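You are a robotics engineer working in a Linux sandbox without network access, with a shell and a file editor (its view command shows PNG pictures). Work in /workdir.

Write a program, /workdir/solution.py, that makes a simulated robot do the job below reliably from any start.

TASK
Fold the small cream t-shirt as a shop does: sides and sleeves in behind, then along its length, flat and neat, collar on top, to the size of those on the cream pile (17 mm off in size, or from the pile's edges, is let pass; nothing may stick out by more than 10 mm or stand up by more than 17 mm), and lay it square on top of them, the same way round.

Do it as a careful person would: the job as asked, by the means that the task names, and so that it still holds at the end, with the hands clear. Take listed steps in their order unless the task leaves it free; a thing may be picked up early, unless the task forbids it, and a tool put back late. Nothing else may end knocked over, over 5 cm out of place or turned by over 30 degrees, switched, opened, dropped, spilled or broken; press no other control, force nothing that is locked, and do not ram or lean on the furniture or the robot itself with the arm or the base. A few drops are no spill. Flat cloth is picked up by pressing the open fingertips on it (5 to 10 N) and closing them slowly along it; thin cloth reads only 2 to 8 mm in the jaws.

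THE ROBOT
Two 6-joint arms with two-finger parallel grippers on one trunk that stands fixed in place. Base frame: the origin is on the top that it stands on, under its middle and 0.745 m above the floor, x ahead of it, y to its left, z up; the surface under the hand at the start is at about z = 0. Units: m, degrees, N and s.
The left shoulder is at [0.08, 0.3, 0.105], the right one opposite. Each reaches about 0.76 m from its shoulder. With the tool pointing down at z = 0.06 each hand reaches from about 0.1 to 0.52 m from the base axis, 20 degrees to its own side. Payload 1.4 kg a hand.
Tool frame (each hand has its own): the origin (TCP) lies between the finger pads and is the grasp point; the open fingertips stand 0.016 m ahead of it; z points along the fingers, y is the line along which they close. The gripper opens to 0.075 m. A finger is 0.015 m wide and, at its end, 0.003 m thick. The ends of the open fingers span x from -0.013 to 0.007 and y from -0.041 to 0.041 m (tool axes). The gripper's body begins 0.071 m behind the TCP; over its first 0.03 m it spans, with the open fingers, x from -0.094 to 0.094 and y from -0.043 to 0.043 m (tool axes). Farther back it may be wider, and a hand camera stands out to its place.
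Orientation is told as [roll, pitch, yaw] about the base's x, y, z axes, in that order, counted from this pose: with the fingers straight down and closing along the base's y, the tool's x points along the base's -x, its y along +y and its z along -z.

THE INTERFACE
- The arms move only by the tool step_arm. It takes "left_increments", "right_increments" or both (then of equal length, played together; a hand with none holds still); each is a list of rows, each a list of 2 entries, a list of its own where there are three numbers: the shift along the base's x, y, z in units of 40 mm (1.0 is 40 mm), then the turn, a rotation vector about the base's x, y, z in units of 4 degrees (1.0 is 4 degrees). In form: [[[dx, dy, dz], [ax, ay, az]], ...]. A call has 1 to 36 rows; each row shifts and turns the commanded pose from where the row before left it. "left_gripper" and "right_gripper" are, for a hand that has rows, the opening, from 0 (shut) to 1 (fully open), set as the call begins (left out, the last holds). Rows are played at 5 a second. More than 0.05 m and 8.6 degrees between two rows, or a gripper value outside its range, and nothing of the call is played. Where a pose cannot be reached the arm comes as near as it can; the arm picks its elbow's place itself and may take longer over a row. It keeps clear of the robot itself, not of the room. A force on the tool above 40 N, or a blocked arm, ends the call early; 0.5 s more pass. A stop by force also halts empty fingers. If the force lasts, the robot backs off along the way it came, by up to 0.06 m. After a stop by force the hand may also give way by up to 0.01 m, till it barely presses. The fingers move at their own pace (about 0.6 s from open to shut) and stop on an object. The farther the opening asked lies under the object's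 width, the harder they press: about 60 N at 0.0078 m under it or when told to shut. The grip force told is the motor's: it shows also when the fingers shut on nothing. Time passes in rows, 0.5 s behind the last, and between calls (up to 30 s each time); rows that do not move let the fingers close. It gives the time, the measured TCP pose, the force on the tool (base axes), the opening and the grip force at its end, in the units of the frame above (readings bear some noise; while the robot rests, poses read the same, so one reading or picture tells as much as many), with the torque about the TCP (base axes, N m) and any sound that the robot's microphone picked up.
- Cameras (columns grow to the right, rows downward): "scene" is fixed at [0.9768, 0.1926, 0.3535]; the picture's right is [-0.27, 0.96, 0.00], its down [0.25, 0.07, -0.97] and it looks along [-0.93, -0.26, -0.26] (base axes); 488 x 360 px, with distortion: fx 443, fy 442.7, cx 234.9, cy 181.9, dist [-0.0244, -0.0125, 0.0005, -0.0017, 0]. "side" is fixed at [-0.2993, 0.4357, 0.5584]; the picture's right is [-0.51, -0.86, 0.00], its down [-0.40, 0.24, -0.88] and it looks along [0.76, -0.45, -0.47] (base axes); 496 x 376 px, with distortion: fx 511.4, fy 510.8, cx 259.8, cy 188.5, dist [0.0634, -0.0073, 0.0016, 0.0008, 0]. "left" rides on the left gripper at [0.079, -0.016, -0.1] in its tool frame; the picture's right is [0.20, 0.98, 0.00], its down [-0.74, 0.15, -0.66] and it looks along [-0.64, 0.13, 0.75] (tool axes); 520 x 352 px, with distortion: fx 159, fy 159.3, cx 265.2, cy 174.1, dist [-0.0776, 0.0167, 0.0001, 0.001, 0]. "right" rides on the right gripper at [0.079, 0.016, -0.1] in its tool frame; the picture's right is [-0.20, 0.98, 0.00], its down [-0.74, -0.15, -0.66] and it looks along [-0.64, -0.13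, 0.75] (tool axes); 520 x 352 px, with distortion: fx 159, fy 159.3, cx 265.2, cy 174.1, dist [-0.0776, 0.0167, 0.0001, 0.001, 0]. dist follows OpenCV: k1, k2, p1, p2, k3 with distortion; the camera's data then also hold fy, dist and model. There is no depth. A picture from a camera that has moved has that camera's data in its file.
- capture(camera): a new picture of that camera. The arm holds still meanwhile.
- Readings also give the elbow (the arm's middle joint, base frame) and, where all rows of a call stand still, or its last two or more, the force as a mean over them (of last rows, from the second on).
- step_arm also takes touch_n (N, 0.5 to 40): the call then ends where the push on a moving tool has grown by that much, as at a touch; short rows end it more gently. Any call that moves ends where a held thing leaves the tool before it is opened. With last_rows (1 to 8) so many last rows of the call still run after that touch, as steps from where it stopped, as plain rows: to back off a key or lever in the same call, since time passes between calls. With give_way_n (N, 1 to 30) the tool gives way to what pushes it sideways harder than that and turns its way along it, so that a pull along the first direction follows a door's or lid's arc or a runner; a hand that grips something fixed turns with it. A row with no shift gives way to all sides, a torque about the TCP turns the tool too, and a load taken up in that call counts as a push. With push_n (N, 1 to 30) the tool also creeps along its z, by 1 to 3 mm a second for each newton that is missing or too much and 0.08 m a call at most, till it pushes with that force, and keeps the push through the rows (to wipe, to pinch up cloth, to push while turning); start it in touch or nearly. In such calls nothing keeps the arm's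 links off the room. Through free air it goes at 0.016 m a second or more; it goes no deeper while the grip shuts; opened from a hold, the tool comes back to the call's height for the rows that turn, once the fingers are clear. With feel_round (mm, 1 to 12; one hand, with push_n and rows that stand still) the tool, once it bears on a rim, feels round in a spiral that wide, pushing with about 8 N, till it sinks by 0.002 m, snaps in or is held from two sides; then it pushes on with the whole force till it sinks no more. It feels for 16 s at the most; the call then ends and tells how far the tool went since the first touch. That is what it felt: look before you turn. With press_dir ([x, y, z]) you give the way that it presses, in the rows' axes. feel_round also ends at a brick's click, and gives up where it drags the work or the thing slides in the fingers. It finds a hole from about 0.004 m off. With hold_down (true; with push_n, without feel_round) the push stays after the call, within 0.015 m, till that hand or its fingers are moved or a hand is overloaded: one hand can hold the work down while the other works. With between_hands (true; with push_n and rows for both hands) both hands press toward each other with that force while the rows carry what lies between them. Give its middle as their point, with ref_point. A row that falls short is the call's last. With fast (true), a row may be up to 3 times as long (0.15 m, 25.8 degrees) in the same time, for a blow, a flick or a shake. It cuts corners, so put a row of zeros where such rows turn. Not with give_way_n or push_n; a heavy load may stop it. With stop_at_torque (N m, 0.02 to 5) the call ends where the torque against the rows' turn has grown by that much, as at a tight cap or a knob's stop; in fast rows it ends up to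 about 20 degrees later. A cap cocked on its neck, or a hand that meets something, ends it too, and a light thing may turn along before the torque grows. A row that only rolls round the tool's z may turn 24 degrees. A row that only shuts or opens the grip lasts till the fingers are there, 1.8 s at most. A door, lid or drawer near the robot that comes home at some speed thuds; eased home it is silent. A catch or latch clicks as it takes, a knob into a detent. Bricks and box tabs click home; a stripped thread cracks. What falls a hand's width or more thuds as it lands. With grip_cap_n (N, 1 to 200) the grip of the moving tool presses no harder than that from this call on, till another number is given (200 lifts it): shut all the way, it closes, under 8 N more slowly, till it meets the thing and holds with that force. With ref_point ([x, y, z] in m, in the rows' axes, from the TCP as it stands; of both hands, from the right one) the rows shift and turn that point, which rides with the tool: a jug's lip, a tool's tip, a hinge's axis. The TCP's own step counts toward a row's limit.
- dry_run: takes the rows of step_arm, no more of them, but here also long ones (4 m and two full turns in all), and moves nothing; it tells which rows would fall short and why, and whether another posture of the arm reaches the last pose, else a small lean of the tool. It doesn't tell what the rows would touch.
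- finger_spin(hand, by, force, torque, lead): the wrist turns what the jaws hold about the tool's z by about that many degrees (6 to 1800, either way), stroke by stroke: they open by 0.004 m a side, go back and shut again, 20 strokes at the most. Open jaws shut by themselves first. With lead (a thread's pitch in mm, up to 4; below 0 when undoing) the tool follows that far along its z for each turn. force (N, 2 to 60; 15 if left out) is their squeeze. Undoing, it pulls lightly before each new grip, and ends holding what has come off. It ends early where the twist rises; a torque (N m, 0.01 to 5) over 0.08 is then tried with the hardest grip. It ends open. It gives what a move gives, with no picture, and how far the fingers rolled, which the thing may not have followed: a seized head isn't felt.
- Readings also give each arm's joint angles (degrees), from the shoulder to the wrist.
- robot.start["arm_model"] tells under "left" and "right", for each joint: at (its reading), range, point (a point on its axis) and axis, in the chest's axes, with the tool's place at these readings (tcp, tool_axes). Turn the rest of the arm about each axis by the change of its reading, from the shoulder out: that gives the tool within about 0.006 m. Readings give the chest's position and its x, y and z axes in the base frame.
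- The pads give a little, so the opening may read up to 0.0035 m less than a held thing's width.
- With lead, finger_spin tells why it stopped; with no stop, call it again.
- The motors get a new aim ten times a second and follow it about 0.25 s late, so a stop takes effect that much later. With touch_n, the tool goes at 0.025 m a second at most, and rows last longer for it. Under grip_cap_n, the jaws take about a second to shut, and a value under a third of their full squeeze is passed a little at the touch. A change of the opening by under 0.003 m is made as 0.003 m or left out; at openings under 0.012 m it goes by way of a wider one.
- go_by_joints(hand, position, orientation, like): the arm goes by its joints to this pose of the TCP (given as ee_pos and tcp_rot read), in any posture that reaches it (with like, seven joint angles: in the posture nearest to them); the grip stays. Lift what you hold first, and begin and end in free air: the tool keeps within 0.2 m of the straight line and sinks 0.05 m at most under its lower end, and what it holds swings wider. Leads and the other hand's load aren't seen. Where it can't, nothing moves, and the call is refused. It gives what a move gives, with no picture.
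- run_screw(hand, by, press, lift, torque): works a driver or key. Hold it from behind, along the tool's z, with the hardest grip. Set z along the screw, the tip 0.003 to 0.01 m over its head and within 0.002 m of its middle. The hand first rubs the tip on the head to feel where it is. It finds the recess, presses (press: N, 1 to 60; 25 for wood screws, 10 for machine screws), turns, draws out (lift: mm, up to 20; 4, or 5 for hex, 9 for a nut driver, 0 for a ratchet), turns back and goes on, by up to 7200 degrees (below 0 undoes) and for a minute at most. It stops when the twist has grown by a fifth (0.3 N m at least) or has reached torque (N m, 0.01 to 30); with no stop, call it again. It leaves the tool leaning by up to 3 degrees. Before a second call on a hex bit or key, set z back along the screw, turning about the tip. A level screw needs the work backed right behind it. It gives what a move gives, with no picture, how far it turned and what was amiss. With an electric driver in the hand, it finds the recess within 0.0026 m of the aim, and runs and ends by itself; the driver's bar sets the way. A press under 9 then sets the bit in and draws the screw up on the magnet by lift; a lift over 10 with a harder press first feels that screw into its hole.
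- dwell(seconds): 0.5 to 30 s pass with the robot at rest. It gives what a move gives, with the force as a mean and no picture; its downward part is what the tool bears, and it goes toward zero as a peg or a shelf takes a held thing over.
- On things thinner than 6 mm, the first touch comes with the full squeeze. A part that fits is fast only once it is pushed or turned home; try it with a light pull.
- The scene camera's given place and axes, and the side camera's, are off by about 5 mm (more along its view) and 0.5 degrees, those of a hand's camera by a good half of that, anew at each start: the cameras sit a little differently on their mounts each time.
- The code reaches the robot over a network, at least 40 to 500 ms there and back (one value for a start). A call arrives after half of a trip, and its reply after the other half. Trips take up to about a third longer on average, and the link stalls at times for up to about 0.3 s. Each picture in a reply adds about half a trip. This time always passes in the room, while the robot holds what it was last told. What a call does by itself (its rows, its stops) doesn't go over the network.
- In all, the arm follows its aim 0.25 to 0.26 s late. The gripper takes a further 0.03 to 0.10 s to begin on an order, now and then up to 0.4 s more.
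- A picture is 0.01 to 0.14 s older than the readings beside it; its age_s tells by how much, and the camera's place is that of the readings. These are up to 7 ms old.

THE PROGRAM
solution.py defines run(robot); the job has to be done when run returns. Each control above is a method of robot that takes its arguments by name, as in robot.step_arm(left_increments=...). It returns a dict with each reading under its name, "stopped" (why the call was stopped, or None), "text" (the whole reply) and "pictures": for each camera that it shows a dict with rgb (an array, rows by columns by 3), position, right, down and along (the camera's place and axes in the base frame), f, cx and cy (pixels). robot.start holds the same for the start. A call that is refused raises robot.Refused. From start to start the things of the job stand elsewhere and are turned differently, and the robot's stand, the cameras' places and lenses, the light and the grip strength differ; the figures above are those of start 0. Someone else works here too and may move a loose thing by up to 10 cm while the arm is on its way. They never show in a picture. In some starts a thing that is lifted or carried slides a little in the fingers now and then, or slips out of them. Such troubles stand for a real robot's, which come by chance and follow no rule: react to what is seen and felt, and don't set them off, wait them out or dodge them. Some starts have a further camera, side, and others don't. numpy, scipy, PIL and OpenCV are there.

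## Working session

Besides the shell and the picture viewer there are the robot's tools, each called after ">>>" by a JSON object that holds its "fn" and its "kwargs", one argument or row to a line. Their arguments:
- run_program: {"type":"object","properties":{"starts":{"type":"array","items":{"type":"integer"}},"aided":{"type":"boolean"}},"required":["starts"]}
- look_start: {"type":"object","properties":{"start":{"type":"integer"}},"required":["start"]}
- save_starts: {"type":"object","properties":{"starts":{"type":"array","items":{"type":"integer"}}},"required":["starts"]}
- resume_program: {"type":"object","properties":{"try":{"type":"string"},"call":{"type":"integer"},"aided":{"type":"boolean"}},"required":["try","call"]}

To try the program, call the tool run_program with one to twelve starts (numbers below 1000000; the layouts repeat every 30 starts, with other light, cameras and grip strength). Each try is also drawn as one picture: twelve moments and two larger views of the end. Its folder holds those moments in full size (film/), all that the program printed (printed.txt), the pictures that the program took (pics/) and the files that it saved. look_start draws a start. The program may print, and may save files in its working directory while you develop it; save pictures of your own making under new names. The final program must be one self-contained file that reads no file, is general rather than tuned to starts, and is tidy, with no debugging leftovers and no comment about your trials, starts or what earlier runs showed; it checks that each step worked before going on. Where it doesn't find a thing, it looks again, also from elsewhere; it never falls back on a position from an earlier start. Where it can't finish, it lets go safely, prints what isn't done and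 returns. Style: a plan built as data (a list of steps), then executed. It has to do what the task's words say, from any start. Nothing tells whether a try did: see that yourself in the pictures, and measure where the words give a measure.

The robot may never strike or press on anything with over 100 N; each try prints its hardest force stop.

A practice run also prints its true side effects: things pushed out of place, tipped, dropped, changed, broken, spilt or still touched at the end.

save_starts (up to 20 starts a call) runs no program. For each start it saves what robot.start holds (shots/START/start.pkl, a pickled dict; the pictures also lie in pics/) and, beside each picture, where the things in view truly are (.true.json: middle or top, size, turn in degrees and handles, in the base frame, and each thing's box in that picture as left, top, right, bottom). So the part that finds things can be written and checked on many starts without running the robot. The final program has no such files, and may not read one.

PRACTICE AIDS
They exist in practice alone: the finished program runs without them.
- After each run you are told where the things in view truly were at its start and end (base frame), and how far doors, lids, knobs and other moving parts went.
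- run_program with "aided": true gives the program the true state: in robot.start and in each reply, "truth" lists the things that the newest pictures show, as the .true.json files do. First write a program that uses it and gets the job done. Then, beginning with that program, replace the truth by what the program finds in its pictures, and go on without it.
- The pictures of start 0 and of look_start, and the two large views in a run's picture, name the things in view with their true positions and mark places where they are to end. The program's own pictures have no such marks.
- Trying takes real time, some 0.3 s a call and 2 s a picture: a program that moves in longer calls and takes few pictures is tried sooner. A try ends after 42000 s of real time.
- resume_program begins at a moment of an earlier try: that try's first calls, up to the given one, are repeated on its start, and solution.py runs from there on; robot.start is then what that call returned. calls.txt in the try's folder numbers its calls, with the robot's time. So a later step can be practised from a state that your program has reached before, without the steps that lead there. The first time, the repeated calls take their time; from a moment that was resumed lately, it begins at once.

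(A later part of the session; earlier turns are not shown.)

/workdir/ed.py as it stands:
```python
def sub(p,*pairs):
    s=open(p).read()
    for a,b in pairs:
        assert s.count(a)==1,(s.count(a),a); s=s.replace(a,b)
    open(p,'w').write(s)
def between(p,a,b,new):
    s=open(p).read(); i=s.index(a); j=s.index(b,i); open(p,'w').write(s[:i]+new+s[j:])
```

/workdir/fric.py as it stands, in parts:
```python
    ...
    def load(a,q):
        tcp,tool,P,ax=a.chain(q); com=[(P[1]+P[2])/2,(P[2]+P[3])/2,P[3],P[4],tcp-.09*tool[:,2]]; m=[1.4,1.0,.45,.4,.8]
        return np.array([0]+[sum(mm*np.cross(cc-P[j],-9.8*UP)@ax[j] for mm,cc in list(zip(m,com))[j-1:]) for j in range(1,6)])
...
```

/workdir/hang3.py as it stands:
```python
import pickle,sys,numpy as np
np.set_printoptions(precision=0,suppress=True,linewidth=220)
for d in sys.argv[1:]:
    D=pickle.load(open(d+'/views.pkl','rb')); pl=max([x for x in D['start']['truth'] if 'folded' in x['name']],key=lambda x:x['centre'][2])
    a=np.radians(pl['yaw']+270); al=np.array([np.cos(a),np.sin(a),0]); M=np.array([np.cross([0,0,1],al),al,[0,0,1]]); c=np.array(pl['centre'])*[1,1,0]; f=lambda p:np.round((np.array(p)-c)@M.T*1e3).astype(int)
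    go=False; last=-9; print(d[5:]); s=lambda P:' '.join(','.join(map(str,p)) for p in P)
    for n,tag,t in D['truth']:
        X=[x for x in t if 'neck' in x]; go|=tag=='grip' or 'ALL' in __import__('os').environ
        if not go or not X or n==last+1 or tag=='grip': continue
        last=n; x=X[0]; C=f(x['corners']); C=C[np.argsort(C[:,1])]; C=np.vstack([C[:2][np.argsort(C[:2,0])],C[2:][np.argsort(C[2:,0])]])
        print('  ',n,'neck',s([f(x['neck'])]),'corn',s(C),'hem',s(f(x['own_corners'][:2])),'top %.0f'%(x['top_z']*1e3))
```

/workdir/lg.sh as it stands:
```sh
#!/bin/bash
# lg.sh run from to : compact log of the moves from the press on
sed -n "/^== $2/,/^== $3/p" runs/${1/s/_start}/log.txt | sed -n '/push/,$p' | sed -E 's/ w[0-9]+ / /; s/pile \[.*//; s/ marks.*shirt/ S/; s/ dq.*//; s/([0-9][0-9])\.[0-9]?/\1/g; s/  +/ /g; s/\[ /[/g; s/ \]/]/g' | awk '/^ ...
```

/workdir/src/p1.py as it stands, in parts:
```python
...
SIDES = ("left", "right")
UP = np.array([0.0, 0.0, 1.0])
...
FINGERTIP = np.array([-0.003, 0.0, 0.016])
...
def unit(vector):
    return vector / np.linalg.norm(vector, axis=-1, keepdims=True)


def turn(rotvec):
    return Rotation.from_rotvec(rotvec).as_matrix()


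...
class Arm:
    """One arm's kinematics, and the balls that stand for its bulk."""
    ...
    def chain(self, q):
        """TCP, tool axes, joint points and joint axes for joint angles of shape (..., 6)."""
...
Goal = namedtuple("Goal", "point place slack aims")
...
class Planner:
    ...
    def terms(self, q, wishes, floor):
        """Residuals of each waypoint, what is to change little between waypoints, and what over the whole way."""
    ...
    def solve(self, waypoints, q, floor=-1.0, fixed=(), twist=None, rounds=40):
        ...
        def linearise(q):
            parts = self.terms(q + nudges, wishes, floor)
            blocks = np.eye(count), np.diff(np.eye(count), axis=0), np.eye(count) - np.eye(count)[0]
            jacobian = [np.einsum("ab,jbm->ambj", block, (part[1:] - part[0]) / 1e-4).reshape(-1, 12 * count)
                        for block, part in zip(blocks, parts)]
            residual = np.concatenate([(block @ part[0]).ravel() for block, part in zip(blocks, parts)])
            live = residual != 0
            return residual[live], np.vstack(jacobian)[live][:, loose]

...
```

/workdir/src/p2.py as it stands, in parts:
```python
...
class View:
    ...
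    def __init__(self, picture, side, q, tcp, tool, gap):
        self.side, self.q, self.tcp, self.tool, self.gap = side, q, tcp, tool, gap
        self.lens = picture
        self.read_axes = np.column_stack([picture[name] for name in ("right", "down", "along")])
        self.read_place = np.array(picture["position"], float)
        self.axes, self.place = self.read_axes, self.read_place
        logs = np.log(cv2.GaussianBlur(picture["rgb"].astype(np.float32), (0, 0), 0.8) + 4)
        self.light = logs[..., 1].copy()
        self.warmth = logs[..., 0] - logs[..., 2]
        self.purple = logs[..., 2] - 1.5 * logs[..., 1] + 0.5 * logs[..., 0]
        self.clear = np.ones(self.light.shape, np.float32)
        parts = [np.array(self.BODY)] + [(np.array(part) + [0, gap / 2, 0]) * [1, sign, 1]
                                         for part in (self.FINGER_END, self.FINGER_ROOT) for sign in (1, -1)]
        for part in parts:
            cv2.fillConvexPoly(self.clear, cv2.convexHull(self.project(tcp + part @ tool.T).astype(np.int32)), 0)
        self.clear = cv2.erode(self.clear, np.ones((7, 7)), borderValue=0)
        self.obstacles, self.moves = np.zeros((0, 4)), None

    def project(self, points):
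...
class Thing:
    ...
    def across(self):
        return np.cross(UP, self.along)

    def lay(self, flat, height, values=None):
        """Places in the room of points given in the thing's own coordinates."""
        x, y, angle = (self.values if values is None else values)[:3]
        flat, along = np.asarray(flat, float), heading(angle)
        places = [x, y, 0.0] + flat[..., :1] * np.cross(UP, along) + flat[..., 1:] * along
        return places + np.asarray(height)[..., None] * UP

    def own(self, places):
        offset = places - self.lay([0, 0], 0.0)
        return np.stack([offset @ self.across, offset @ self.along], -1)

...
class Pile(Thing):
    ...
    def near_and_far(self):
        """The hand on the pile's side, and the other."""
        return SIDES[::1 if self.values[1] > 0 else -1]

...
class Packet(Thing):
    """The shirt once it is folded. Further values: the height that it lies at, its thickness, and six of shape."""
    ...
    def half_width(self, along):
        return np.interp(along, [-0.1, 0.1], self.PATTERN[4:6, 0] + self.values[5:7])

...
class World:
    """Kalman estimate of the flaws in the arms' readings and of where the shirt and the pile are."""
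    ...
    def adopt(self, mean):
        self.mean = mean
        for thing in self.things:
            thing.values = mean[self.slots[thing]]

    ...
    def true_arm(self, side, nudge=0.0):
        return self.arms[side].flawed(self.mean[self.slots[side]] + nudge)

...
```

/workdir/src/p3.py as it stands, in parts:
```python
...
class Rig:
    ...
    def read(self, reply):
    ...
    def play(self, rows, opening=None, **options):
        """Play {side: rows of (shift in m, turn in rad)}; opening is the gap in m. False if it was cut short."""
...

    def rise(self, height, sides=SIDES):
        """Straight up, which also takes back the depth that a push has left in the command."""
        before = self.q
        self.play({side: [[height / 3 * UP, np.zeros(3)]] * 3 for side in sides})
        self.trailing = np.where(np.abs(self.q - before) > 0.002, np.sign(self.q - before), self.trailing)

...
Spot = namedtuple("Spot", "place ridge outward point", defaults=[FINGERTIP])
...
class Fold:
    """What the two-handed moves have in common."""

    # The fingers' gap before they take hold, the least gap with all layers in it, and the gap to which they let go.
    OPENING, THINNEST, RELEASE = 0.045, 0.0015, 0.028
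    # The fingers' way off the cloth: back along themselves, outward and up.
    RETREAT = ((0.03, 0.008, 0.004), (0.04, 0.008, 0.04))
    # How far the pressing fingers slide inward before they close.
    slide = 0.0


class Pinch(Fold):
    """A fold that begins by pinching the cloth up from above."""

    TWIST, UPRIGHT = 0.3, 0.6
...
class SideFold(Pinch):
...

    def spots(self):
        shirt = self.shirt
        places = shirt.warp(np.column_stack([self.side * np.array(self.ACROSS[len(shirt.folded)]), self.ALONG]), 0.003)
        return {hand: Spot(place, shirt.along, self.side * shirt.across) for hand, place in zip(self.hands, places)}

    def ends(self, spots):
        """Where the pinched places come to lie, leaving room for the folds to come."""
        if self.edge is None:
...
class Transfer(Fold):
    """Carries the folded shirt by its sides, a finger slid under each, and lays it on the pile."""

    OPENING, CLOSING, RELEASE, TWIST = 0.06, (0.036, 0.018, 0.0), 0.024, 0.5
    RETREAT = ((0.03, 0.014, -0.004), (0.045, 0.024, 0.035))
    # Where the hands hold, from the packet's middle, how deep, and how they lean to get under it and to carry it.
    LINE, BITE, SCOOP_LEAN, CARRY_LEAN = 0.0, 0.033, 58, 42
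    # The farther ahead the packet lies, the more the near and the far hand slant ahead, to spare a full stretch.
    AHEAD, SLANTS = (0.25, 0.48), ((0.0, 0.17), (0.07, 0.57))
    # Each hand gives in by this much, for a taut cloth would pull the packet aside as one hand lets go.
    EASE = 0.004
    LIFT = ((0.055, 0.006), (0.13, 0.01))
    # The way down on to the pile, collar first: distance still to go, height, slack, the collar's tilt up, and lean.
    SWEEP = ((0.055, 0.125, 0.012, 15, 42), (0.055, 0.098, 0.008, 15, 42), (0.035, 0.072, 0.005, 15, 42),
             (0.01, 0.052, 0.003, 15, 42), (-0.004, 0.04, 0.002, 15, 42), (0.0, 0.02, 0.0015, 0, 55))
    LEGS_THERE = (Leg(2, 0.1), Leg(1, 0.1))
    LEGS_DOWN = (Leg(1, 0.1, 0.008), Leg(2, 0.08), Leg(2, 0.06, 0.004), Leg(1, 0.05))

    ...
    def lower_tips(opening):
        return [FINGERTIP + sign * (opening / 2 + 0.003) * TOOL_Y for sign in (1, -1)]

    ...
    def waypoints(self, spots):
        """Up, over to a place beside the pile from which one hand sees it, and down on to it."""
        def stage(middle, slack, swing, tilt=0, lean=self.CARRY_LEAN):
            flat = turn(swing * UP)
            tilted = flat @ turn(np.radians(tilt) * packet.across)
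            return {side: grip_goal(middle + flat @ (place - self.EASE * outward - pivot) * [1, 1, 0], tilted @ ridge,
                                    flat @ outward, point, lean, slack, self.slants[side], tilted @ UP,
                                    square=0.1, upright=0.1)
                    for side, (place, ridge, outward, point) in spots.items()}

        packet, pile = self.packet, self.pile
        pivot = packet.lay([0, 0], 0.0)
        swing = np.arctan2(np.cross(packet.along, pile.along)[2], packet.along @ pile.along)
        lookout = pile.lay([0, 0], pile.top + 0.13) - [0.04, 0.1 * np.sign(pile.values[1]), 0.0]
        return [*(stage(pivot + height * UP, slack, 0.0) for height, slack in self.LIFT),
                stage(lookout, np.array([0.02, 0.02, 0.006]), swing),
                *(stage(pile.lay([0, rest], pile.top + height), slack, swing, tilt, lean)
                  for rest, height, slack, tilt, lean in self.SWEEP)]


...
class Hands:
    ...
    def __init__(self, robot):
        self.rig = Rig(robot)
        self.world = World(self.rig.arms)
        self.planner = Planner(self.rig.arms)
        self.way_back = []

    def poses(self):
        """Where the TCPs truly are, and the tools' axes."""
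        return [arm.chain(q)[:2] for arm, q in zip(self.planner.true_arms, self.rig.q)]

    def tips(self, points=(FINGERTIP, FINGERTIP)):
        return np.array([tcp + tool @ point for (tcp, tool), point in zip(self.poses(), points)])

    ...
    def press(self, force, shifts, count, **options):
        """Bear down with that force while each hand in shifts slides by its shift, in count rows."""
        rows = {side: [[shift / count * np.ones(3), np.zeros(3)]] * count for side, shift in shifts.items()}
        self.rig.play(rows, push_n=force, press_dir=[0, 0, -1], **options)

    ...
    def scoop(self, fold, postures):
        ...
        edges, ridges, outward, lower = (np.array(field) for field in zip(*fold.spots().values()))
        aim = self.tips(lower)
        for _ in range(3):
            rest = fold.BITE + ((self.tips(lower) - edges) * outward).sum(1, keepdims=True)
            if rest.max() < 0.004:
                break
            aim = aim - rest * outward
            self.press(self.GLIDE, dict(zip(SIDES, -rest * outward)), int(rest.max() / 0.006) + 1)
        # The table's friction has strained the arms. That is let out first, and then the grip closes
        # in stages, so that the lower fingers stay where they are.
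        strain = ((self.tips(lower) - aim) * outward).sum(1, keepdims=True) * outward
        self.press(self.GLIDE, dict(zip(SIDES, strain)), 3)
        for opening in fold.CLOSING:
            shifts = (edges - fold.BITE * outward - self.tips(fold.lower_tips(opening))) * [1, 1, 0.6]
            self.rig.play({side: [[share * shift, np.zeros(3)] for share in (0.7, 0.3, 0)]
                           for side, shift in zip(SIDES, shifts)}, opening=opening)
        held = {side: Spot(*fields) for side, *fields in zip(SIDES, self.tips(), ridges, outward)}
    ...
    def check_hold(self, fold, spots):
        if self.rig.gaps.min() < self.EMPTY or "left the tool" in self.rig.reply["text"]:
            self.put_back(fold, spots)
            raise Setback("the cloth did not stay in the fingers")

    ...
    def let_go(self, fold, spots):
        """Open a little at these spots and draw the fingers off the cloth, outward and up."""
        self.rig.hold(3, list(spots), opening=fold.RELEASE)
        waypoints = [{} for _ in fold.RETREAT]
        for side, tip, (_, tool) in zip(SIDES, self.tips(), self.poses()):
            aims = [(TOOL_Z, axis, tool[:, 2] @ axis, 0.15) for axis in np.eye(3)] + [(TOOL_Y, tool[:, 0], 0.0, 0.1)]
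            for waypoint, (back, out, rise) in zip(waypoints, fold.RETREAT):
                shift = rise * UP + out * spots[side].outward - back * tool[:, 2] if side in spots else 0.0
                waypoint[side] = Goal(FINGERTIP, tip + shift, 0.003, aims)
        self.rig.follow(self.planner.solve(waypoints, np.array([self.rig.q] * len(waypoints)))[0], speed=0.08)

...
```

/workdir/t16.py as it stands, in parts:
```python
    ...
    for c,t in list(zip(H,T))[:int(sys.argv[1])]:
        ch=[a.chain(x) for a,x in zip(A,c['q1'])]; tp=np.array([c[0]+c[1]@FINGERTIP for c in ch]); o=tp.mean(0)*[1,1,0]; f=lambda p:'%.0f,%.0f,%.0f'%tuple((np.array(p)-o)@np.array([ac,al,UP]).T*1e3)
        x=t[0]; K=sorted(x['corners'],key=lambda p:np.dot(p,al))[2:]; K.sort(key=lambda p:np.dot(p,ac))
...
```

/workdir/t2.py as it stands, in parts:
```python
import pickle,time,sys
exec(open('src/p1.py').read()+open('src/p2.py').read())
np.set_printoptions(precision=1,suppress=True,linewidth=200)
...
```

View /workdir/v/t.jpg

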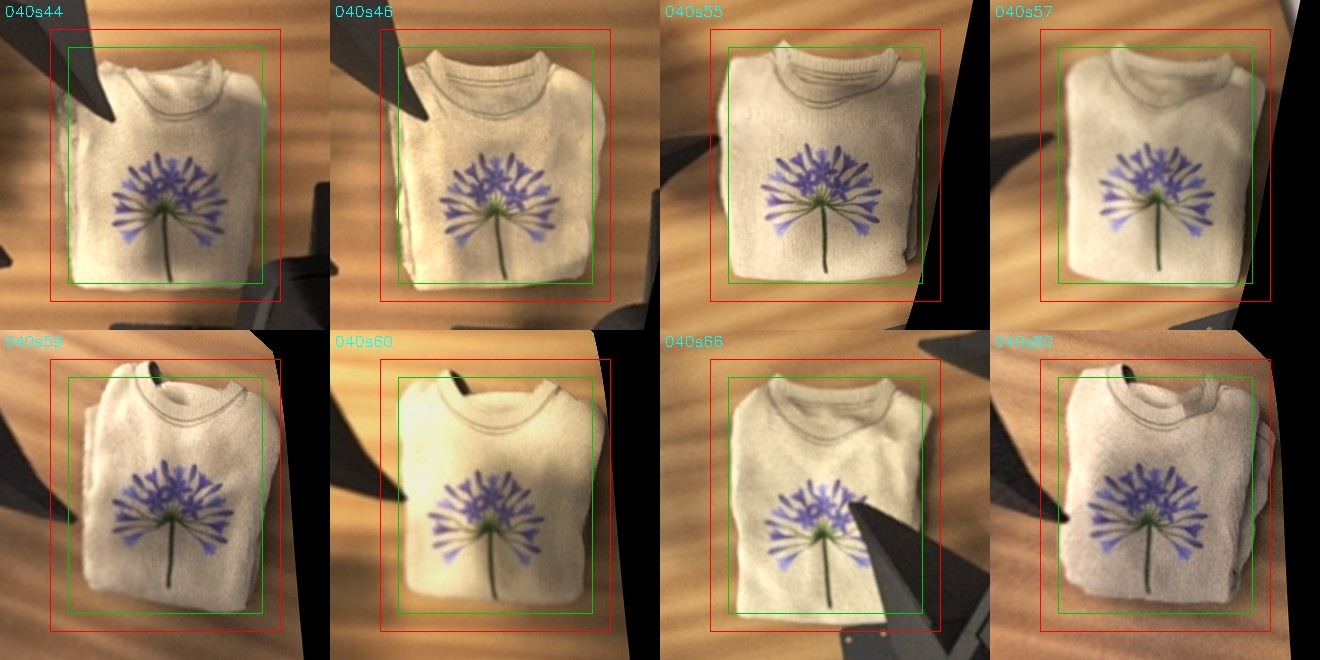

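```bash
cd /workdir && cat crop.py | head -30; python hang3.py runs/040_start59 runs/040_start80 runs/040_start55| cut -c1-200; ls runs/040_start59 runs/040_start80 runs/040_start60 | grep -c side; ls runs/040_start59 | grep -E "held|gone|grip" | tr '\n' ' '
```

```text
# crop.py out cols size run:tag:index ...  -> crops around the shirt (truth centre) from the fixed cameras
import sys,glob,pickle,json,cv2,numpy as np
out,cols,size=sys.argv[1],int(sys.argv[2]),int(sys.argv[3]); ims=[]
for spec in sys.argv[4:]:
    run,tag,idx=spec.split(':')[:3]; d='runs/'+run.replace('s','_start'); D=pickle.load(open(d+'/views.pkl','rb'))
    for cam in (spec.split(':')[3:] or ('scene','side')):
        fs=sorted(glob.glob(f'{d}/s*_{tag}_{cam}.jpg'))
        if not fs: continue
        f=fs[int(idx)]; n=int(f.split('/')[-1][1:4]); im=cv2.imread(f)
        T=[x for m,_,t in D['truth'] if abs(m-n)<=1 for x in t if 'neck' in x]; c=np.array(T[0]['centre']); p=D['cams'][cam]
        l=(c-p['position'])@np.array([p['right'],p['down'],p['along']]).T; u=l[:2]/l[2]*p['f']+[p['cx'],p['cy']]; h=(float(__import__('os').environ.get('H',.17)) if tag in('held','end','gone') else .26)*p['f']/l[2]
        s=size/(2*h); im=cv2.warpAffine(im,np.array([[s,0,size/2-s*u[0]],[0,s,size/2-s*u[1]]]),(size,size),flags=cv2.INTER_CUBIC)
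        im=np.clip((im/np.percentile(im,99))**.85*250,0,255).astype(np.uint8); cv2.putText(im,f'{run} {n} {tag}',(4,16),0,.5,(0,255,255),1); ims.append(im)
while len(ims)%cols: ims.append(0*ims[0])
cv2.imwrite(out,np.vstack([np.hstack(ims[i:i+cols]) for i in range(0,len(ims),cols)]),[1,88])
040_start59
   69 neck 278,-138,67 corn 193,-93,78 344,-174,88 253,46,81 397,-15,67 hem 275,-79,103 319,-116,99 top 153
   71 neck 65,-153,136 corn -24,-122,155 140,-175,148 8,21,144 160,-12,129 hem 54,-95,172 105,-123,164 top 225
   74 neck -10,-40,118 corn -96,-16,145 62,-64,129 -75,127,122 80,91,107 hem -21,16,153 27,-12,145 top 210
   76 neck -12,-54,66 corn -102,-25,86 61,-71,80 -80,116,56 77,95,55 hem -28,3,97 23,-21,92 top 151
   78 neck -9,-88,44 corn -101,-71,57 65,-108,59 -82,99,58 75,84,55 hem -29,-41,72 25,-60,71 top 122
   80 neck -4,-83,43 corn -94,-83,45 66,-113,46 -82,99,54 77,86,55 hem -27,-39,49 28,-63,49 top 101
   82 neck -10,-84,43 corn -98,-81,40 51,-118,52 -82,110,50 74,86,59 hem -37,-33,47 18,-61,45 top 97
   84 neck -18,-87,43 corn -100,-82,43 44,-122,49 -82,114,48 73,86,61 hem -42,-35,49 16,-62,45 top 86
   88 neck -18,-88,43 corn -105,-77,50 46,-123,47 -76,118,48 74,91,49 hem -42,-36,49 14,-63,44 top 76
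040_start80
   67 neck 302,-95,74 corn 212,-70,105 387,-115,90 264,98,80 416,37,77 hem 222,-44,116 330,-53,110 top 142
   69 neck 83,-141,142 corn -5,-129,185 173,-146,145 19,41,148 176,1,133 hem 4,-103,195 110,-99,172 top 218
   72 neck 3,-45,137 corn -84,-35,180 92,-49,147 -67,134,128 93,94,123 hem -77,-9,187 25,-1,172 top 209
   74 neck 1,-42,132 corn -86,-34,175 91,-43,140 -72,135,124 88,100,115 hem -79,-7,183 22,4,166 top 205
   76 neck -2,-59,75 corn -90,-47,117 87,-59,77 -74,121,59 86,95,56 hem -82,-21,125 22,-15,100 top 146
   78 neck 1,-94,58 corn -90,-86,93 90,-91,70 -71,95,56 86,72,50 hem -84,-61,102 21,-50,88 top 124
   80 neck 2,-94,43 corn -90,-91,65 90,-100,49 -73,95,52 86,75,49 hem -84,-64,73 23,-50,62 top 98
   82 neck 2,-93,43 corn -90,-90,64 82,-117,43 -73,95,52 89,77,59 hem -85,-64,73 24,-51,58 top 98
   84 neck -2,-88,43 corn -98,-92,41 69,-122,47 -75,100,48 85,81,51 hem -94,-69,49 19,-51,58 top 87
   88 neck -1,-88,43 corn -98,-94,42 71,-123,46 -75,102,47 86,85,46 hem -94,-71,48 20,-51,57 top 75
040_start55
   67 neck 343,-40,88 corn 262,-66,120 437,-12,106 229,98,94 376,155,92 hem 332,25,108 362,28,117 top 157
   69 neck 87,-26,135 corn 5,-27,174 185,-22,150 14,137,140 170,151,130 hem 92,41,150 123,35,161 top 205
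   72 neck -7,-30,148 corn -83,-18,197 91,-30,155 -70,139,131 83,142,109 hem 3,37,148 33,30,157 top 213
   74 neck -7,-52,93 corn -84,-44,139 90,-46,111 -75,118,79 78,128,66 hem -1,15,93 28,9,109 top 157
   76 neck -10,-91,63 corn -87,-80,108 88,-88,77 -77,100,54 83,104,64 hem -1,-24,63 29,-30,76 top 127
   78 neck -12,-92,43 corn -91,-83,76 87,-90,52 -77,101,51 84,104,64 hem -3,-23,56 27,-31,57 top 103
   80 neck -11,-93,43 corn -91,-83,75 87,-94,53 -76,103,51 85,106,61 hem -3,-23,56 29,-30,55 top 103
   82 neck -10,-94,43 corn -99,-83,53 89,-95,51 -75,105,50 85,107,59 hem -2,-24,58 30,-30,55 top 91
   86 neck -9,-99,43 corn -95,-90,55 91,-101,51 -73,110,49 88,111,54 hem 0,-26,57 31,-33,53 top 76
45
s067_grip_left.jpg s068_grip_right.jpg s069_held_scene.jpg s070_held_side.jpg s071_held_scene.jpg s072_held_side.jpg s074_held_scene.jpg s075_held_side.jpg s076_held_scene.jpg s077_held_side.jpg s078_held_scene.jpg s079_held_side.jpg s080_held_scene.jpg s081_held_side.jpg s082_gone_scene.jpg s083_gone_side.jpg s084_gone_scene.jpg s085_gone_side.jpg 
```

```bash
cd /workdir && H=.2 python crop.py v/c.jpg 5 300 040s59:held:0:side 040s59:held:2:side 040s59:held:5:side 040s59:gone:0:side 040s59:end:0:side 040s59:held:0:scene 040s59:held:2:scene 040s59:held:5:scene 040s59:gone:0:scene 040s59:end:0:scene; ./lg.sh 040s59 10 11 170 | grep -v '^ fit'; cat t15.py
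```

```text
t220 n8 push=3.0 tips [546 148 31] [544 -23 33] gap [59 59] Fz 3.3 4.5 
t222 n9 push=3.0 tips [553 115 31] [549 10 29] gap [59 59] Fz 5.0 4.2 
t224 n3 push=3.0 tips [553 99 31] [549 24 29] gap [59 59] Fz 3.0 4.9 
t225 n3 push=3.0 tips [553 97 31] [549 27 29] gap [59 59] Fz 1.1 2.1 
t226 n3 open=0.036 tips [544 100 21] [543 23 20] gap [35 35] Fz 1.8 3.5 
t228 n3 open=0.018 tips [537 104 16] [538 18 11] gap [16 15] Fz 1.3 3.0 
t230 n3 open=0.0 tips [535 106 12] [535 18 12] gap [9. 8.3] Fz 1.8 1.6 
t231 n3 tips [533 105 13] [533 17 13] gap [9. 8.3] Fz 0.7 1.7 
t234 n9 tips [528 102 116] [529 17 122] gap [9. 8.3] Fz -1.4 -1.7  miss [-6.7 1.5 -13] [-3.7 -3.9 -6.3]
t237 n14 tips [436 -100 178] [421 -178 185] gap [9. 8.3] Fz -1.2 -0.7  miss [-2.5 4.7 5.2] [5.3 3.5 10]
t240 n9 tips [509 -215 160] [491 -291 170] gap [9. 8.3] Fz -0.8 -1.6  miss [-2.7 2.2 -1.8] [2. 1.9 1.2]
t242 n6 tips [501 -218 104] [477 -294 110] gap [9. 8.3] Fz 0.0 -0.2  miss [-0.3 -1.7 -10] [3.9 -3.5 -5.3]
t244 n7 tips [465 -203 81] [437 -279 85] gap [9. 8.3] Fz -0.8 0.6  miss [-1.4 -0.8 -2.6] [0.1 -2.3 1.5]
t246 n5 tips [468 -203 65] [437 -278 65] gap [9. 8.3] Fz 0.0 0.7  miss [-2.6 0.5 1.5] [-4.3 -0. 1.5]
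t248 n3 open=0.024 tips [480 -193 59] [438 -287 63] gap [23 8.3] Fz 0.3 1.1 
t250 n7 tips [486 -130 120] [438 -288 61] gap [23 8.3] Fz 0.4 1.2  miss [8. 4.4 1.7] [0.1 -1.6 -1.2]
t256 n3 open=0.024 tips [484 -129 119] [437 -292 56] gap [23 24] Fz 0.4 -0.3 
t258 n7 tips [484 -129 119] [414 -342 124] gap [23 24] Fz 0.1 0.2  miss [0. 0. 0.] [3.9 -4. 0.7]
== 11 press it flat call 175
# Transfer: direction of the tool's x (yaw, pitch) and the lean, in the frame of the line between the hands: at closing, lifted, laid
import pickle,sys,numpy as np
exec(''.join(open('/workdir/src/%s.py'%n).read() for n in ('p1','p2')),globals())
for d in sys.argv[1:]:
    D=pickle.load(open(d+'/views.pkl','rb')); S=pickle.load(open(d+'/job7.pkl','rb')); W=World([Arm(D['start'],s) for s in SIDES]); W.mean[:96]=S['mean'][:96]; A=[W.true_arm(s) for s in SIDES]
    C=D['calls']; i=max(k for k,c in enumerate(C) if c['k'].get('opening')==0.0); j=min(k for k,c in enumerate(C) if k>i and c['k'].get('opening'))
    def fr(q):
        ch=[a.chain(x) for a,x in zip(A,q)]; tp=np.array([c[0]+c[1]@FINGERTIP for c in ch]); y=unit(tp[0]-tp[1]); x=unit(np.cross(y,UP)); F=np.array([x,y,np.cross(x,y)])
        return 's%3.0f '%(np.linalg.norm(tp[0]-tp[1])*1e3)+' '.join('%+3.0f%+3.0f%+3.0f'%tuple(np.degrees([np.arcsin(-T[1,0]),np.arcsin(-T[2,0]),np.arctan2(-T[1,2],-T[2,2])])) for T in [F@c[1] for c in ch])
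    print(d[5:].replace('_start','s').ljust(8),fr(C[i]['q1']),'|',fr(C[i+2]['q1']),'|',fr(C[j]['q0']))
```

View /workdir/v/c.jpg

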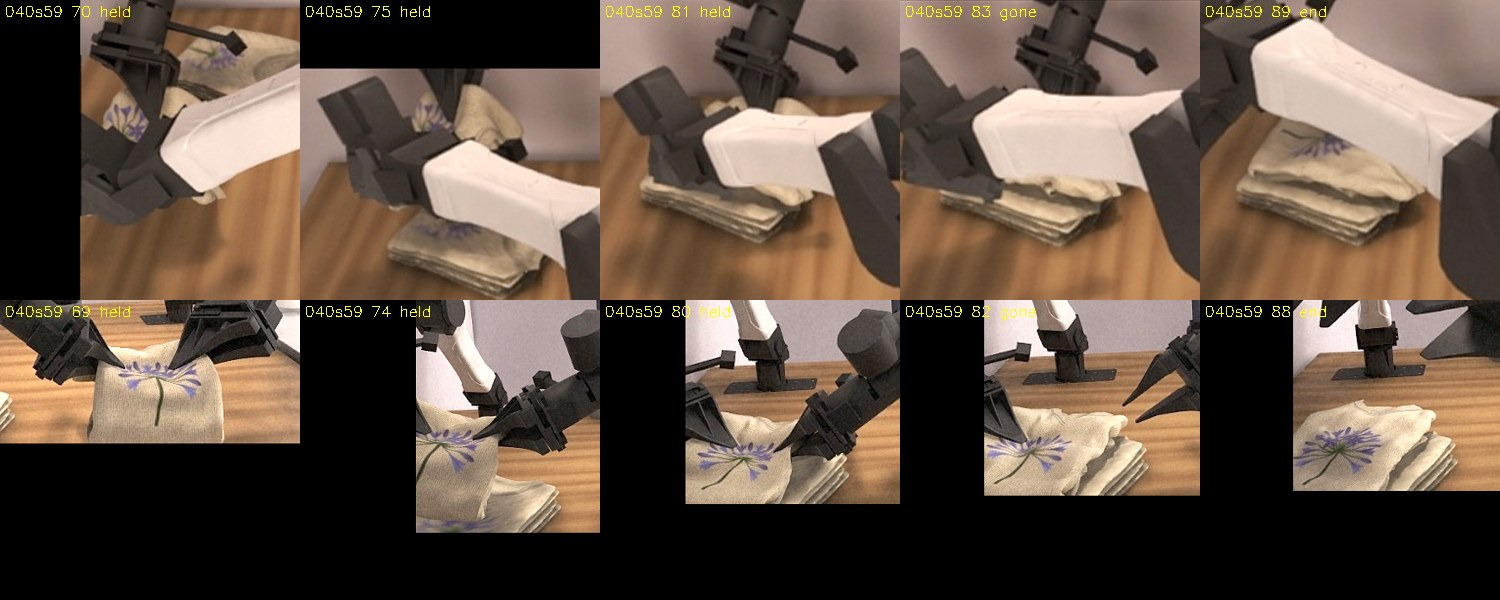

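```bash
cd /workdir && cat > strain.py <<'E'
# strain.py runs: measured span, and (command - measured) span / shear, from the scoop's closing to the release
import pickle,sys,numpy as np
exec(''.join(open('/workdir/src/%s.py'%n).read() for n in ('p1','p2')),globals())
for d in sys.argv[1:]:
    D=pickle.load(open(d+'/views.pkl','rb')); S=pickle.load(open(d+'/job11.pkl','rb')); W=World([Arm(D['start'],s) for s in SIDES]); W.adopt(S['mean']); A=[W.true_arm(s) for s in SIDES]
    C=D['calls']; i=max(k for k,c in enumerate(C) if c['k'].get('opening')==0.0); j=min(k for k,c in enumerate(C) if k>i and c['k'].get('opening')); f=max(k for k in range(i) if 'path' in C[k])
    tp=lambda q:np.array([(lambda c:c[0]+c[1]@FINGERTIP)(a.chain(x)) for a,x in zip(A,q)])
    cmd=np.array([p[0] for p in C[f]['pose1']]); out=[]
    for k in range(f+1,j+1):
        for h,s in enumerate(SIDES):
            if s in C[k]['rows']: cmd[h]+=np.array(C[k]['rows'][s],float)[:,0].sum(0)
        t=tp(C[k]['q1']); y=unit(t[0]-t[1]); x=np.cross(y,UP); e=cmd-[p[0] for p in C[k]['pose1']]; e=e[0]-e[1]
        if k>=i: out.append('%.0f%+.0f/%+.0f'%(np.linalg.norm(t[0]-t[1])*1e3,e@y*1e3,e@x*1e3))
    o=lambda k,q:W.pile.own(tp(C[k][q]))*1e3; n=SIDES.index(W.pile.near_and_far[0])
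    print(d[5:].replace('_start','s'),*out,'| far %.0f,%.0f>%.0f,%.0f near %.0f,%.0f>%.0f,%.0f>%.0f,%.0f'%(*o(j,'q0')[1-n],*o(j,'q1')[1-n],*o(j,'q0')[n],*o(j,'q1')[n],*o(j+2,'q1')[n]))
E
python strain.py runs/040_start*; python t15.py runs/040_start*
```

```text
040s44 101+18/-0 103+16/-1 96+11/+1 95+3/-8 95+1/-6 95+6/-1 95+8/+5 95+6/-2 95+6/-1 | far 49,-1>49,-2 near -46,-4>-46,-4>-47,-3
040s46 103+20/-1 105+18/-4 100+11/+1 99+4/-9 99-0/-7 98+2/-1 97+4/+7 96+5/-1 96+5/-2 | far 48,1>48,2 near -48,-4>-48,-4>-47,-4
040s55 98+18/-2 100+16/-3 97+10/-3 96+5/-12 94-1/-8 92-1/-9 92-3/-7 90+0/+0 91-0/+0 | far 45,-3>45,-3 near -45,-3>-45,-2>-47,-2
040s57 92+21/+4 94+19/+1 91+16/+3 88+10/-7 87+6/-7 82+9/-8 83+8/-8 83+13/-1 84+12/-1 | far 42,-5>43,-5 near -41,-3>-41,-3>-47,-3
040s59 87+40/-1 87+40/-2 85+38/-4 79+43/+4 79+41/-1 80+39/-2 80+38/+2 80+39/-1 103+16/-5 | far 39,-11>54,-4 near -41,-11>-49,-6>-54,-5
040s60 95+38/+2 95+37/-1 95+33/+5 92+34/+6 91+27/+0 88+21/+7 89+18/+2 88+20/-0 88+18/-2 88+19/-3 92+15/-4 | far 43,-11>45,-9 near -45,-11>-47,-9>-52,-8
040s66 98+18/-0 101+16/+2 93+10/+7 95+2/-5 91-1/-3 88+8/+3 90+2/+4 91+3/+2 92+3/+2 | far 45,0>46,0 near -46,-1>-46,-1>-48,-1
040s80 100+25/+0 102+24/-2 98+14/-4 93+18/-1 93+12/-2 93+12/+2 93+12/-2 93+11/-1 93+6/-0 95+5/-1 | far 47,-10>48,-8 near -47,-9>-47,-8>-46,-8
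040s44   s 99  +4 +1+63  -5 +6-56 | s 96 +10 +2+46  +0 +8-48 | s 91  +6 +5+45  -2+11-45
040s46   s106  +4 +2+57  -7 +4-61 | s104  +8 +4+42  -4 +7-52 | s 98  +2 +5+42  -6 +9-49
040s55   s 99  +2 +3+60  -9 +4-59 | s 99  +5 +3+43  -6 +5-55 | s 89  +1 +7+34  -8 +9-53
040s57   s 92  -0 +1+59  -3 +3-61 | s 91  +3 +0+49  -1 +3-51 | s 81  +3 +4+25  +1 +7-50
040s59   s 88 +26+18+60  -9 +6-62 | s 86 +22+20+48 -10 +7-58 | s 80 +25+17+53  -5 +5-46
040s60   s 92 +35+14+65  -1 +7-54 | s 94 +32+14+62  -4 +8-41 | s 85 +29+14+58  +2 +5-17
040s66   s101  +3 +2+61  -7 +5-58 | s 97  +7 +2+47  -5 +8-48 | s 94  +3 +3+27  -5+11-46
040s80   s 97 +33+16+62  -5 +6-59 | s 95 +28+20+51  -9 +7-55 | s 90 +26+19+48  -3 +4-46
```

```bash
cd /workdir && cat > close.py <<'E'
# close.py runs: lower fingertips (depth under the edge, along, z) from the first touch to the closed grip; far hand then near hand
import pickle,sys,glob,numpy as np
exec(''.join(open('/workdir/src/%s.py'%n).read() for n in ('p1','p2','p3')),globals())
for d in sys.argv[1:]:
    D=pickle.load(open(d+'/views.pkl','rb')); S=pickle.load(open(d+'/job11.pkl','rb')); W=World([Arm(D['start'],s) for s in SIDES]); W.adopt(S['mean']); A=[W.true_arm(s) for s in SIDES]
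    P=Packet(); P.values=[v for v in D['views'] if v.get('at')==10][-1]['packet']
    C=D['calls']; i=max(k for k,c in enumerate(C) if c['k'].get('opening')==0.0); f=max(k for k in range(i) if 'path' in C[k])
    for side in W.pile.near_and_far[::-1]:
        h=SIDES.index(side); out=[]; gap=.06
        for k in range(f,i+2):
            gap=max(C[k]['k'].get('opening',gap),.008); c=A[h].chain(C[k]['q1'][h]); p=c[0]+c[1]@Transfer.lower_tips(gap)[h]; o=P.own(p)
            out.append(('*' if 'opening' in C[k]['k'] else '')+'%.0f,%.0f,%.0f'%((P.half_width(0)-abs(o[0]))*1e3,o[1]*1e3,p[2]*1e3))
        print(d[5:].replace('_start','s'),side[0],*out)
E
python close.py runs/040_start*
```

```text
040s44 r -19,2,8 -18,2,0 30,-4,0 35,-5,-0 35,-5,-0 *36,1,1 *33,-0,2 *34,3,5 34,7,16
040s44 l -18,1,3 -16,-1,1 23,2,2 33,3,2 34,2,1 *35,0,5 *34,0,7 *38,1,10 36,4,18
040s46 r -17,0,4 -16,0,1 27,-4,1 33,-4,1 33,-5,-0 *33,1,4 *32,1,5 *35,4,6 35,9,15
040s46 l -18,1,7 -17,1,-1 23,3,-0 30,3,-0 32,2,-0 *32,2,2 *36,1,5 *37,0,10 36,3,12
040s55 r -17,1,7 -17,2,1 28,2,2 32,2,1 32,0,1 *33,2,1 *33,2,2 *36,3,6 35,8,15
040s55 l -18,0,6 -17,0,-1 23,2,-0 33,3,-0 33,3,-0 *35,0,3 *34,0,6 *37,1,8 36,5,13
040s57 r -18,1,7 -16,0,0 34,4,0 36,4,-0 37,3,0 *37,-0,0 *32,-0,5 *35,1,7 33,6,16
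040s57 l -19,2,8 -17,2,-1 24,4,-1 32,5,-1 33,4,-1 *35,3,1 *35,1,3 *36,2,7 36,5,13
040s59 l -18,-1,5 -17,3,3 15,11,3 32,10,3 33,10,3 *37,2,4 *37,-6,6 *39,-8,6 40,-10,8
040s59 r -17,0,4 -16,1,4 18,7,4 32,7,4 35,7,4 *38,1,4 *38,-4,3 *40,-7,8 39,-9,10
040s60 l -17,1,5 -16,2,3 16,8,4 36,7,3 36,7,3 *39,-0,4 *36,-6,4 *40,-7,8 40,-8,8
040s60 r -18,-2,5 -17,-1,-2 14,5,-1 34,5,-1 35,6,-1 *39,-1,0 *37,-6,-1 *39,-7,4 38,-10,8
040s66 r -17,0,5 -16,0,1 28,-1,1 32,-2,1 32,-3,0 *32,1,1 *33,3,2 *36,4,6 35,6,16
040s66 l -18,0,3 -16,-1,1 21,1,1 32,2,1 34,1,1 *34,1,3 *33,2,5 *37,2,9 35,5,13
040s80 l -18,1,6 -18,2,3 9,14,4 32,15,3 30,12,3 *32,3,3 *33,-4,3 *38,-7,7 39,-10,7
040s80 r -17,-0,8 -16,0,0 19,7,1 34,7,1 35,7,1 *40,0,1 *38,-1,1 *39,-5,3 37,-10,5
```

```bash
cd /workdir && cp -r src src_040 && python - <<'E'
from ed import *
sub('src/p1.py',('''def turn(rotvec):''','''def part(vector, direction):
    """The part of the vector that runs along that direction."""
    return (vector * direction).sum(-1, keepdims=True) * direction


def turn(rotvec):'''),
('''            jacobian = [np.einsum("ab,jbm->ambj", block, (part[1:] - part[0]) / 1e-4).reshape(-1, 12 * count)
                        for block, part in zip(blocks, parts)]
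            residual = np.concatenate([(block @ part[0]).ravel() for block, part in zip(blocks, parts)])''',
'''            jacobian = [np.einsum("ab,jbm->ambj", block, (term[1:] - term[0]) / 1e-4).reshape(-1, 12 * count)
                        for block, term in zip(blocks, terms)]
            residual = np.concatenate([(block @ term[0]).ravel() for block, term in zip(blocks, terms)])'''),
('parts = self.terms(','terms = self.terms('))
sub('src/p2.py',('''        parts = [np.array(self.BODY)] + [(np.array(part) + [0, gap / 2, 0]) * [1, sign, 1]
                                         for part in (self.FINGER_END, self.FINGER_ROOT) for sign in (1, -1)]
        for part in parts:
            cv2.fillConvexPoly(self.clear, cv2.convexHull(self.project(tcp + part @ tool.T).astype(np.int32)), 0)''',
'''        hulls = [np.array(self.BODY)] + [(np.array(hull) + [0, gap / 2, 0]) * [1, sign, 1]
                                         for hull in (self.FINGER_END, self.FINGER_ROOT) for sign in (1, -1)]
        for hull in hulls:
            cv2.fillConvexPoly(self.clear, cv2.convexHull(self.project(tcp + hull @ tool.T).astype(np.int32)), 0)'''))
between('src/p3.py','''        # The table's friction has strained''','''        self.way_back = []
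        self.check_hold(fold, held)
        return held, postures[1:]''','''        # The table's friction has strained the arms. That is let out first, and then the grip closes in stages,
        # so that the lower fingers stay where they are. Last, the strain from the taut cloth is let out too.
        self.press(self.GLIDE, dict(zip(SIDES, part(self.tips(lower) - aim, outward))), 3)
        aim = self.tips()
        for opening in fold.CLOSING:
            misses = edges - fold.BITE * outward - self.tips(fold.lower_tips(opening))
            shifts = part(misses, outward) + 0.6 * part(misses, UP)
            self.rig.shift(shifts, opening=opening)
            aim = aim + shifts
        held = {side: Spot(*fields) for side, *fields in zip(SIDES, self.tips(), ridges, outward)}
        fold.slants = {side: held[side].ridge @ tool[:, 1:] for side, (_, tool) in zip(SIDES, self.poses())}
        self.rig.shift(part(self.tips() - aim, outward))
        self.rig.rise(0.02)
''')
sub('src/p3.py',('''    def rise(self, height''','''    def shift(self, shifts, **options):
        self.play({side: [[share * shift, np.zeros(3)] for share in (0.7, 0.3, 0.0)]
                   for side, shift in zip(SIDES, shifts)}, **options)

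    def rise(self, height'''),
('''    # How far the pressing fingers slide inward before they close.
    slide = 0.0

''','''    # How far the pressing fingers slide inward before they close.
    slide = 0.0

    def way_out(self, fingers):
        return -fingers

'''),
('''                shift = rise * UP + out * spots[side].outward - back * tool[:, 2] if side in spots else 0.0
                waypoint[side] = Goal(FINGERTIP, tip + shift, 0.003, aims)
''','''                place = tip
                if side in spots:
                    place = tip + back * fold.way_out(tool[:, 2]) + out * spots[side].outward + rise * UP
                waypoint[side] = Goal(FINGERTIP, place, 0.003, aims)
'''),
('''    def spots(self):
        packet = self.packet
        left = packet.across * np.sign(packet.along[0])
        middle, half = packet.lay([0, self.LINE], 0.0), packet.half_width(self.LINE)
        return {side: Spot(middle + sign * half * left, packet.along, sign * left, point)
                for side, sign, point in zip(SIDES, (1, -1), self.lower_tips(self.OPENING))}
''','''    def way_out(self, fingers):
        return unit(part(fingers, self.pile.along) - fingers)

    def spots(self):
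        packet, spots = self.packet, {}
        for side, sign, point in zip(SIDES, np.sign(packet.along[0]) * np.array([1, -1]), self.lower_tips(self.OPENING)):
            along = self.SKEW * self.slants[side][1]
            place = packet.lay([sign * packet.half_width(along), along], 0.0)
            spots[side] = Spot(place, packet.along, sign * packet.across, point)
        return spots
'''),
('''    # Where the hands hold, from the packet's middle, how deep, and how they lean to get under it and to carry it.
    LINE, BITE, SCOOP_LEAN, CARRY_LEAN = 0.0, 0.033, 58, 42
''','''    # How deep the hands hold, and how they lean to get under the packet and to carry it.
    BITE, SCOOP_LEAN, CARRY_LEAN = 0.033, 58, 42
'''),
('''    # Each hand gives in by''','''    # A slanting finger's tip goes past the packet's middle by this much for each unit of slant.
    SKEW = 0.025
    # The hand that lets go last draws the packet its way by this much, and turns the collar its way by this angle.
    DRAG, DRAG_TURN = 0.003, np.radians(2.5)
    # Each hand gives in by'''),
('''        lookout = pile.lay([0, 0], pile.top + 0.13) - [0.04, 0.1 * np.sign(pile.values[1]), 0.0]
''','''        away = -np.sign(pile.across[1] * pile.values[1])
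        swing -= away * self.DRAG_TURN
        lookout = pile.lay([0, 0], pile.top + 0.13) - [0.04, 0.1 * np.sign(pile.values[1]), 0.0]
'''),
('stage(pile.lay([0, rest], pile.top','stage(pile.lay([away * self.DRAG, rest], pile.top'))
E
export OMP_NUM_THREADS=1 OPENBLAS_NUM_THREADS=1; for l in "29" "16"; do timeout 550 python sim.py v/s.pkl $l & done; wait; for s in 59 60 80 44 57 46; do grep '^== 10' runs/040_start$s/log.txt; done;  ./exp.sh none.py 'RESUME=("040_start%d"%START,10,10)'
```

```text
16 aa16@1 self10@7 lim4@10 c10/30,33 c10/30,33 c14/29,32 c14/29,32 at 322,-95 gap18 58+0-3 58-0-13 |e0 42+1-2 42-1-12 > 44-1-5 44+1-14
29 aa20@3 self54@1 lim4@3 c10/33,30 c10/33,30 c42/24,14 c42/24,14 at 521,97 gap50 58+0+35 58-0+10 |e0 42+2+37 40-1+11 > 42-2+32 42+1+7
== 10 lay it on the pile call 127
== 10 lay it on the pile call 129
== 10 lay it on the pile call 120
== 10 lay it on the pile call 127
== 10 lay it on the pile call 125
== 10 lay it on the pile call 134
```

>>> {"fn": "resume_program", "kwargs": {
  "try": "040_start59",
  "call": 127,
  "aided": true
}}

```text
start 59: the program ran to its end; ended at 307 s after 82 calls; force stops 0; side effects: none; picture: runs/041_start59/film.png
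truly, at the start (base frame, m): small cream t-shirt middle [0.317, 0.123, 0.002], its own corners (two of the hem, then the upper outer ends) [[0.563, -0.021, 0.002], [0.532, 0.31, 0.002], [0.18, 0.364, 0.003], [0.226, -0.138, 0.003]], the middle of its top edge [0.115, 0.105, 0.002], 100% lying open; folded cream t-shirt middle [0.471, -0.245, 0.031], turned 66.0 degrees; folded cream t-shirt middle [0.477, -0.243, 0.01], turned 63.0 degrees; paper offcut middle [0.42, 0.58, 0.015], its own corners [[0.477, 0.545, 0.015], [0.482, 0.605, 0.015], [0.363, 0.615, 0.015], [0.358, 0.555, 0.015]], 100% lying open; blank watercolour sheet middle [0.405, 0.73, 0.015], its own corners [[0.495, 0.675, 0.015], [0.489, 0.794, 0.015], [0.315, 0.785, 0.015], [0.321, 0.666, 0.015]], 100% lying open
truly, at the end (base frame, m): small cream t-shirt middle [0.463, -0.293, 0.051], its own corners (two of the hem, then the upper outer ends) [[0.418, -0.3, 0.05], [0.408, -0.236, 0.048], [0.41, -0.29, 0.053], [0.412, -0.218, 0.046]], the middle of its top edge [0.388, -0.252, 0.043], 24% lying open; folded cream t-shirt middle [0.474, -0.242, 0.031], turned 67.0 degrees; folded cream t-shirt middle [0.48, -0.24, 0.01], turned 64.0 degrees
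The shirt lies folded on the pile.
```

>>> {"fn": "resume_program", "kwargs": {
  "try": "040_start80",
  "call": 120,
  "aided": true
}}

```text
start 80: the program ran to its end; ended at 328 s after 82 calls; force stops 0; side effects: none; picture: runs/042_start80/film.png
truly, at the start (base frame, m): small cream t-shirt middle [0.318, 0.12, 0.002], its own corners (two of the hem, then the upper outer ends) [[0.559, -0.033, 0.002], [0.539, 0.299, 0.002], [0.189, 0.365, 0.003], [0.218, -0.139, 0.003]], the middle of its top edge [0.115, 0.108, 0.002], 100% lying open; folded cream t-shirt middle [0.466, -0.206, 0.031], turned 74.0 degrees; folded cream t-shirt middle [0.471, -0.198, 0.01], turned 71.0 degrees; paper offcut middle [0.42, 0.58, 0.015], its own corners [[0.477, 0.545, 0.015], [0.482, 0.605, 0.015], [0.363, 0.615, 0.015], [0.358, 0.555, 0.015]], 100% lying open; blank watercolour sheet middle [0.405, 0.73, 0.015], its own corners [[0.495, 0.675, 0.015], [0.489, 0.794, 0.015], [0.315, 0.785, 0.015], [0.321, 0.666, 0.015]], 100% lying open
truly, at the end (base frame, m): small cream t-shirt middle [0.473, -0.213, 0.054], its own corners (two of the hem, then the upper outer ends) [[0.377, -0.272, 0.047], [0.433, -0.17, 0.058], [0.407, -0.254, 0.057], [0.427, -0.142, 0.064]], the middle of its top edge [0.402, -0.189, 0.043], 25% lying open; folded cream t-shirt middle [0.467, -0.206, 0.031], turned 74.0 degrees; folded cream t-shirt middle [0.471, -0.198, 0.01], turned 71.0 degrees
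Not done as asked: the shirt lies 18 mm off the pile's edges.
```

>>> {"fn": "resume_program", "kwargs": {
  "try": "040_start44",
  "call": 127,
  "aided": true
}}

```text
start 44: the program ran to its end; ended at 309 s after 79 calls; force stops 0; side effects: none; picture: runs/043_start44/film.png
truly, at the start (base frame, m): small cream t-shirt middle [0.412, -0.131, 0.002], its own corners (two of the hem, then the upper outer ends) [[0.183, 0.039, 0.002], [0.178, -0.294, 0.002], [0.522, -0.385, 0.003], [0.531, 0.119, 0.003]], the middle of its top edge [0.615, -0.134, 0.002], 100% lying open; folded cream t-shirt middle [0.277, 0.236, 0.031], turned -93.0 degrees; folded cream t-shirt middle [0.275, 0.224, 0.01], turned -95.0 degrees; paper offcut middle [0.28, -0.58, 0.015], its own corners [[0.223, -0.545, 0.015], [0.218, -0.605, 0.015], [0.337, -0.615, 0.015], [0.342, -0.555, 0.015]], 100% lying open; desk fan middle [0.702, -0.595, 0.215], turned -20.0 degrees
truly, at the end (base frame, m): small cream t-shirt middle [0.264, 0.239, 0.054], its own corners (two of the hem, then the upper outer ends) [[0.297, 0.266, 0.052], [0.333, 0.204, 0.049], [0.317, 0.28, 0.066], [0.329, 0.188, 0.052]], the middle of its top edge [0.352, 0.239, 0.043], 25% lying open; folded cream t-shirt middle [0.277, 0.235, 0.031], turned -93.0 degrees; folded cream t-shirt middle [0.275, 0.224, 0.01], turned -95.0 degrees
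The shirt lies folded on the pile.
```

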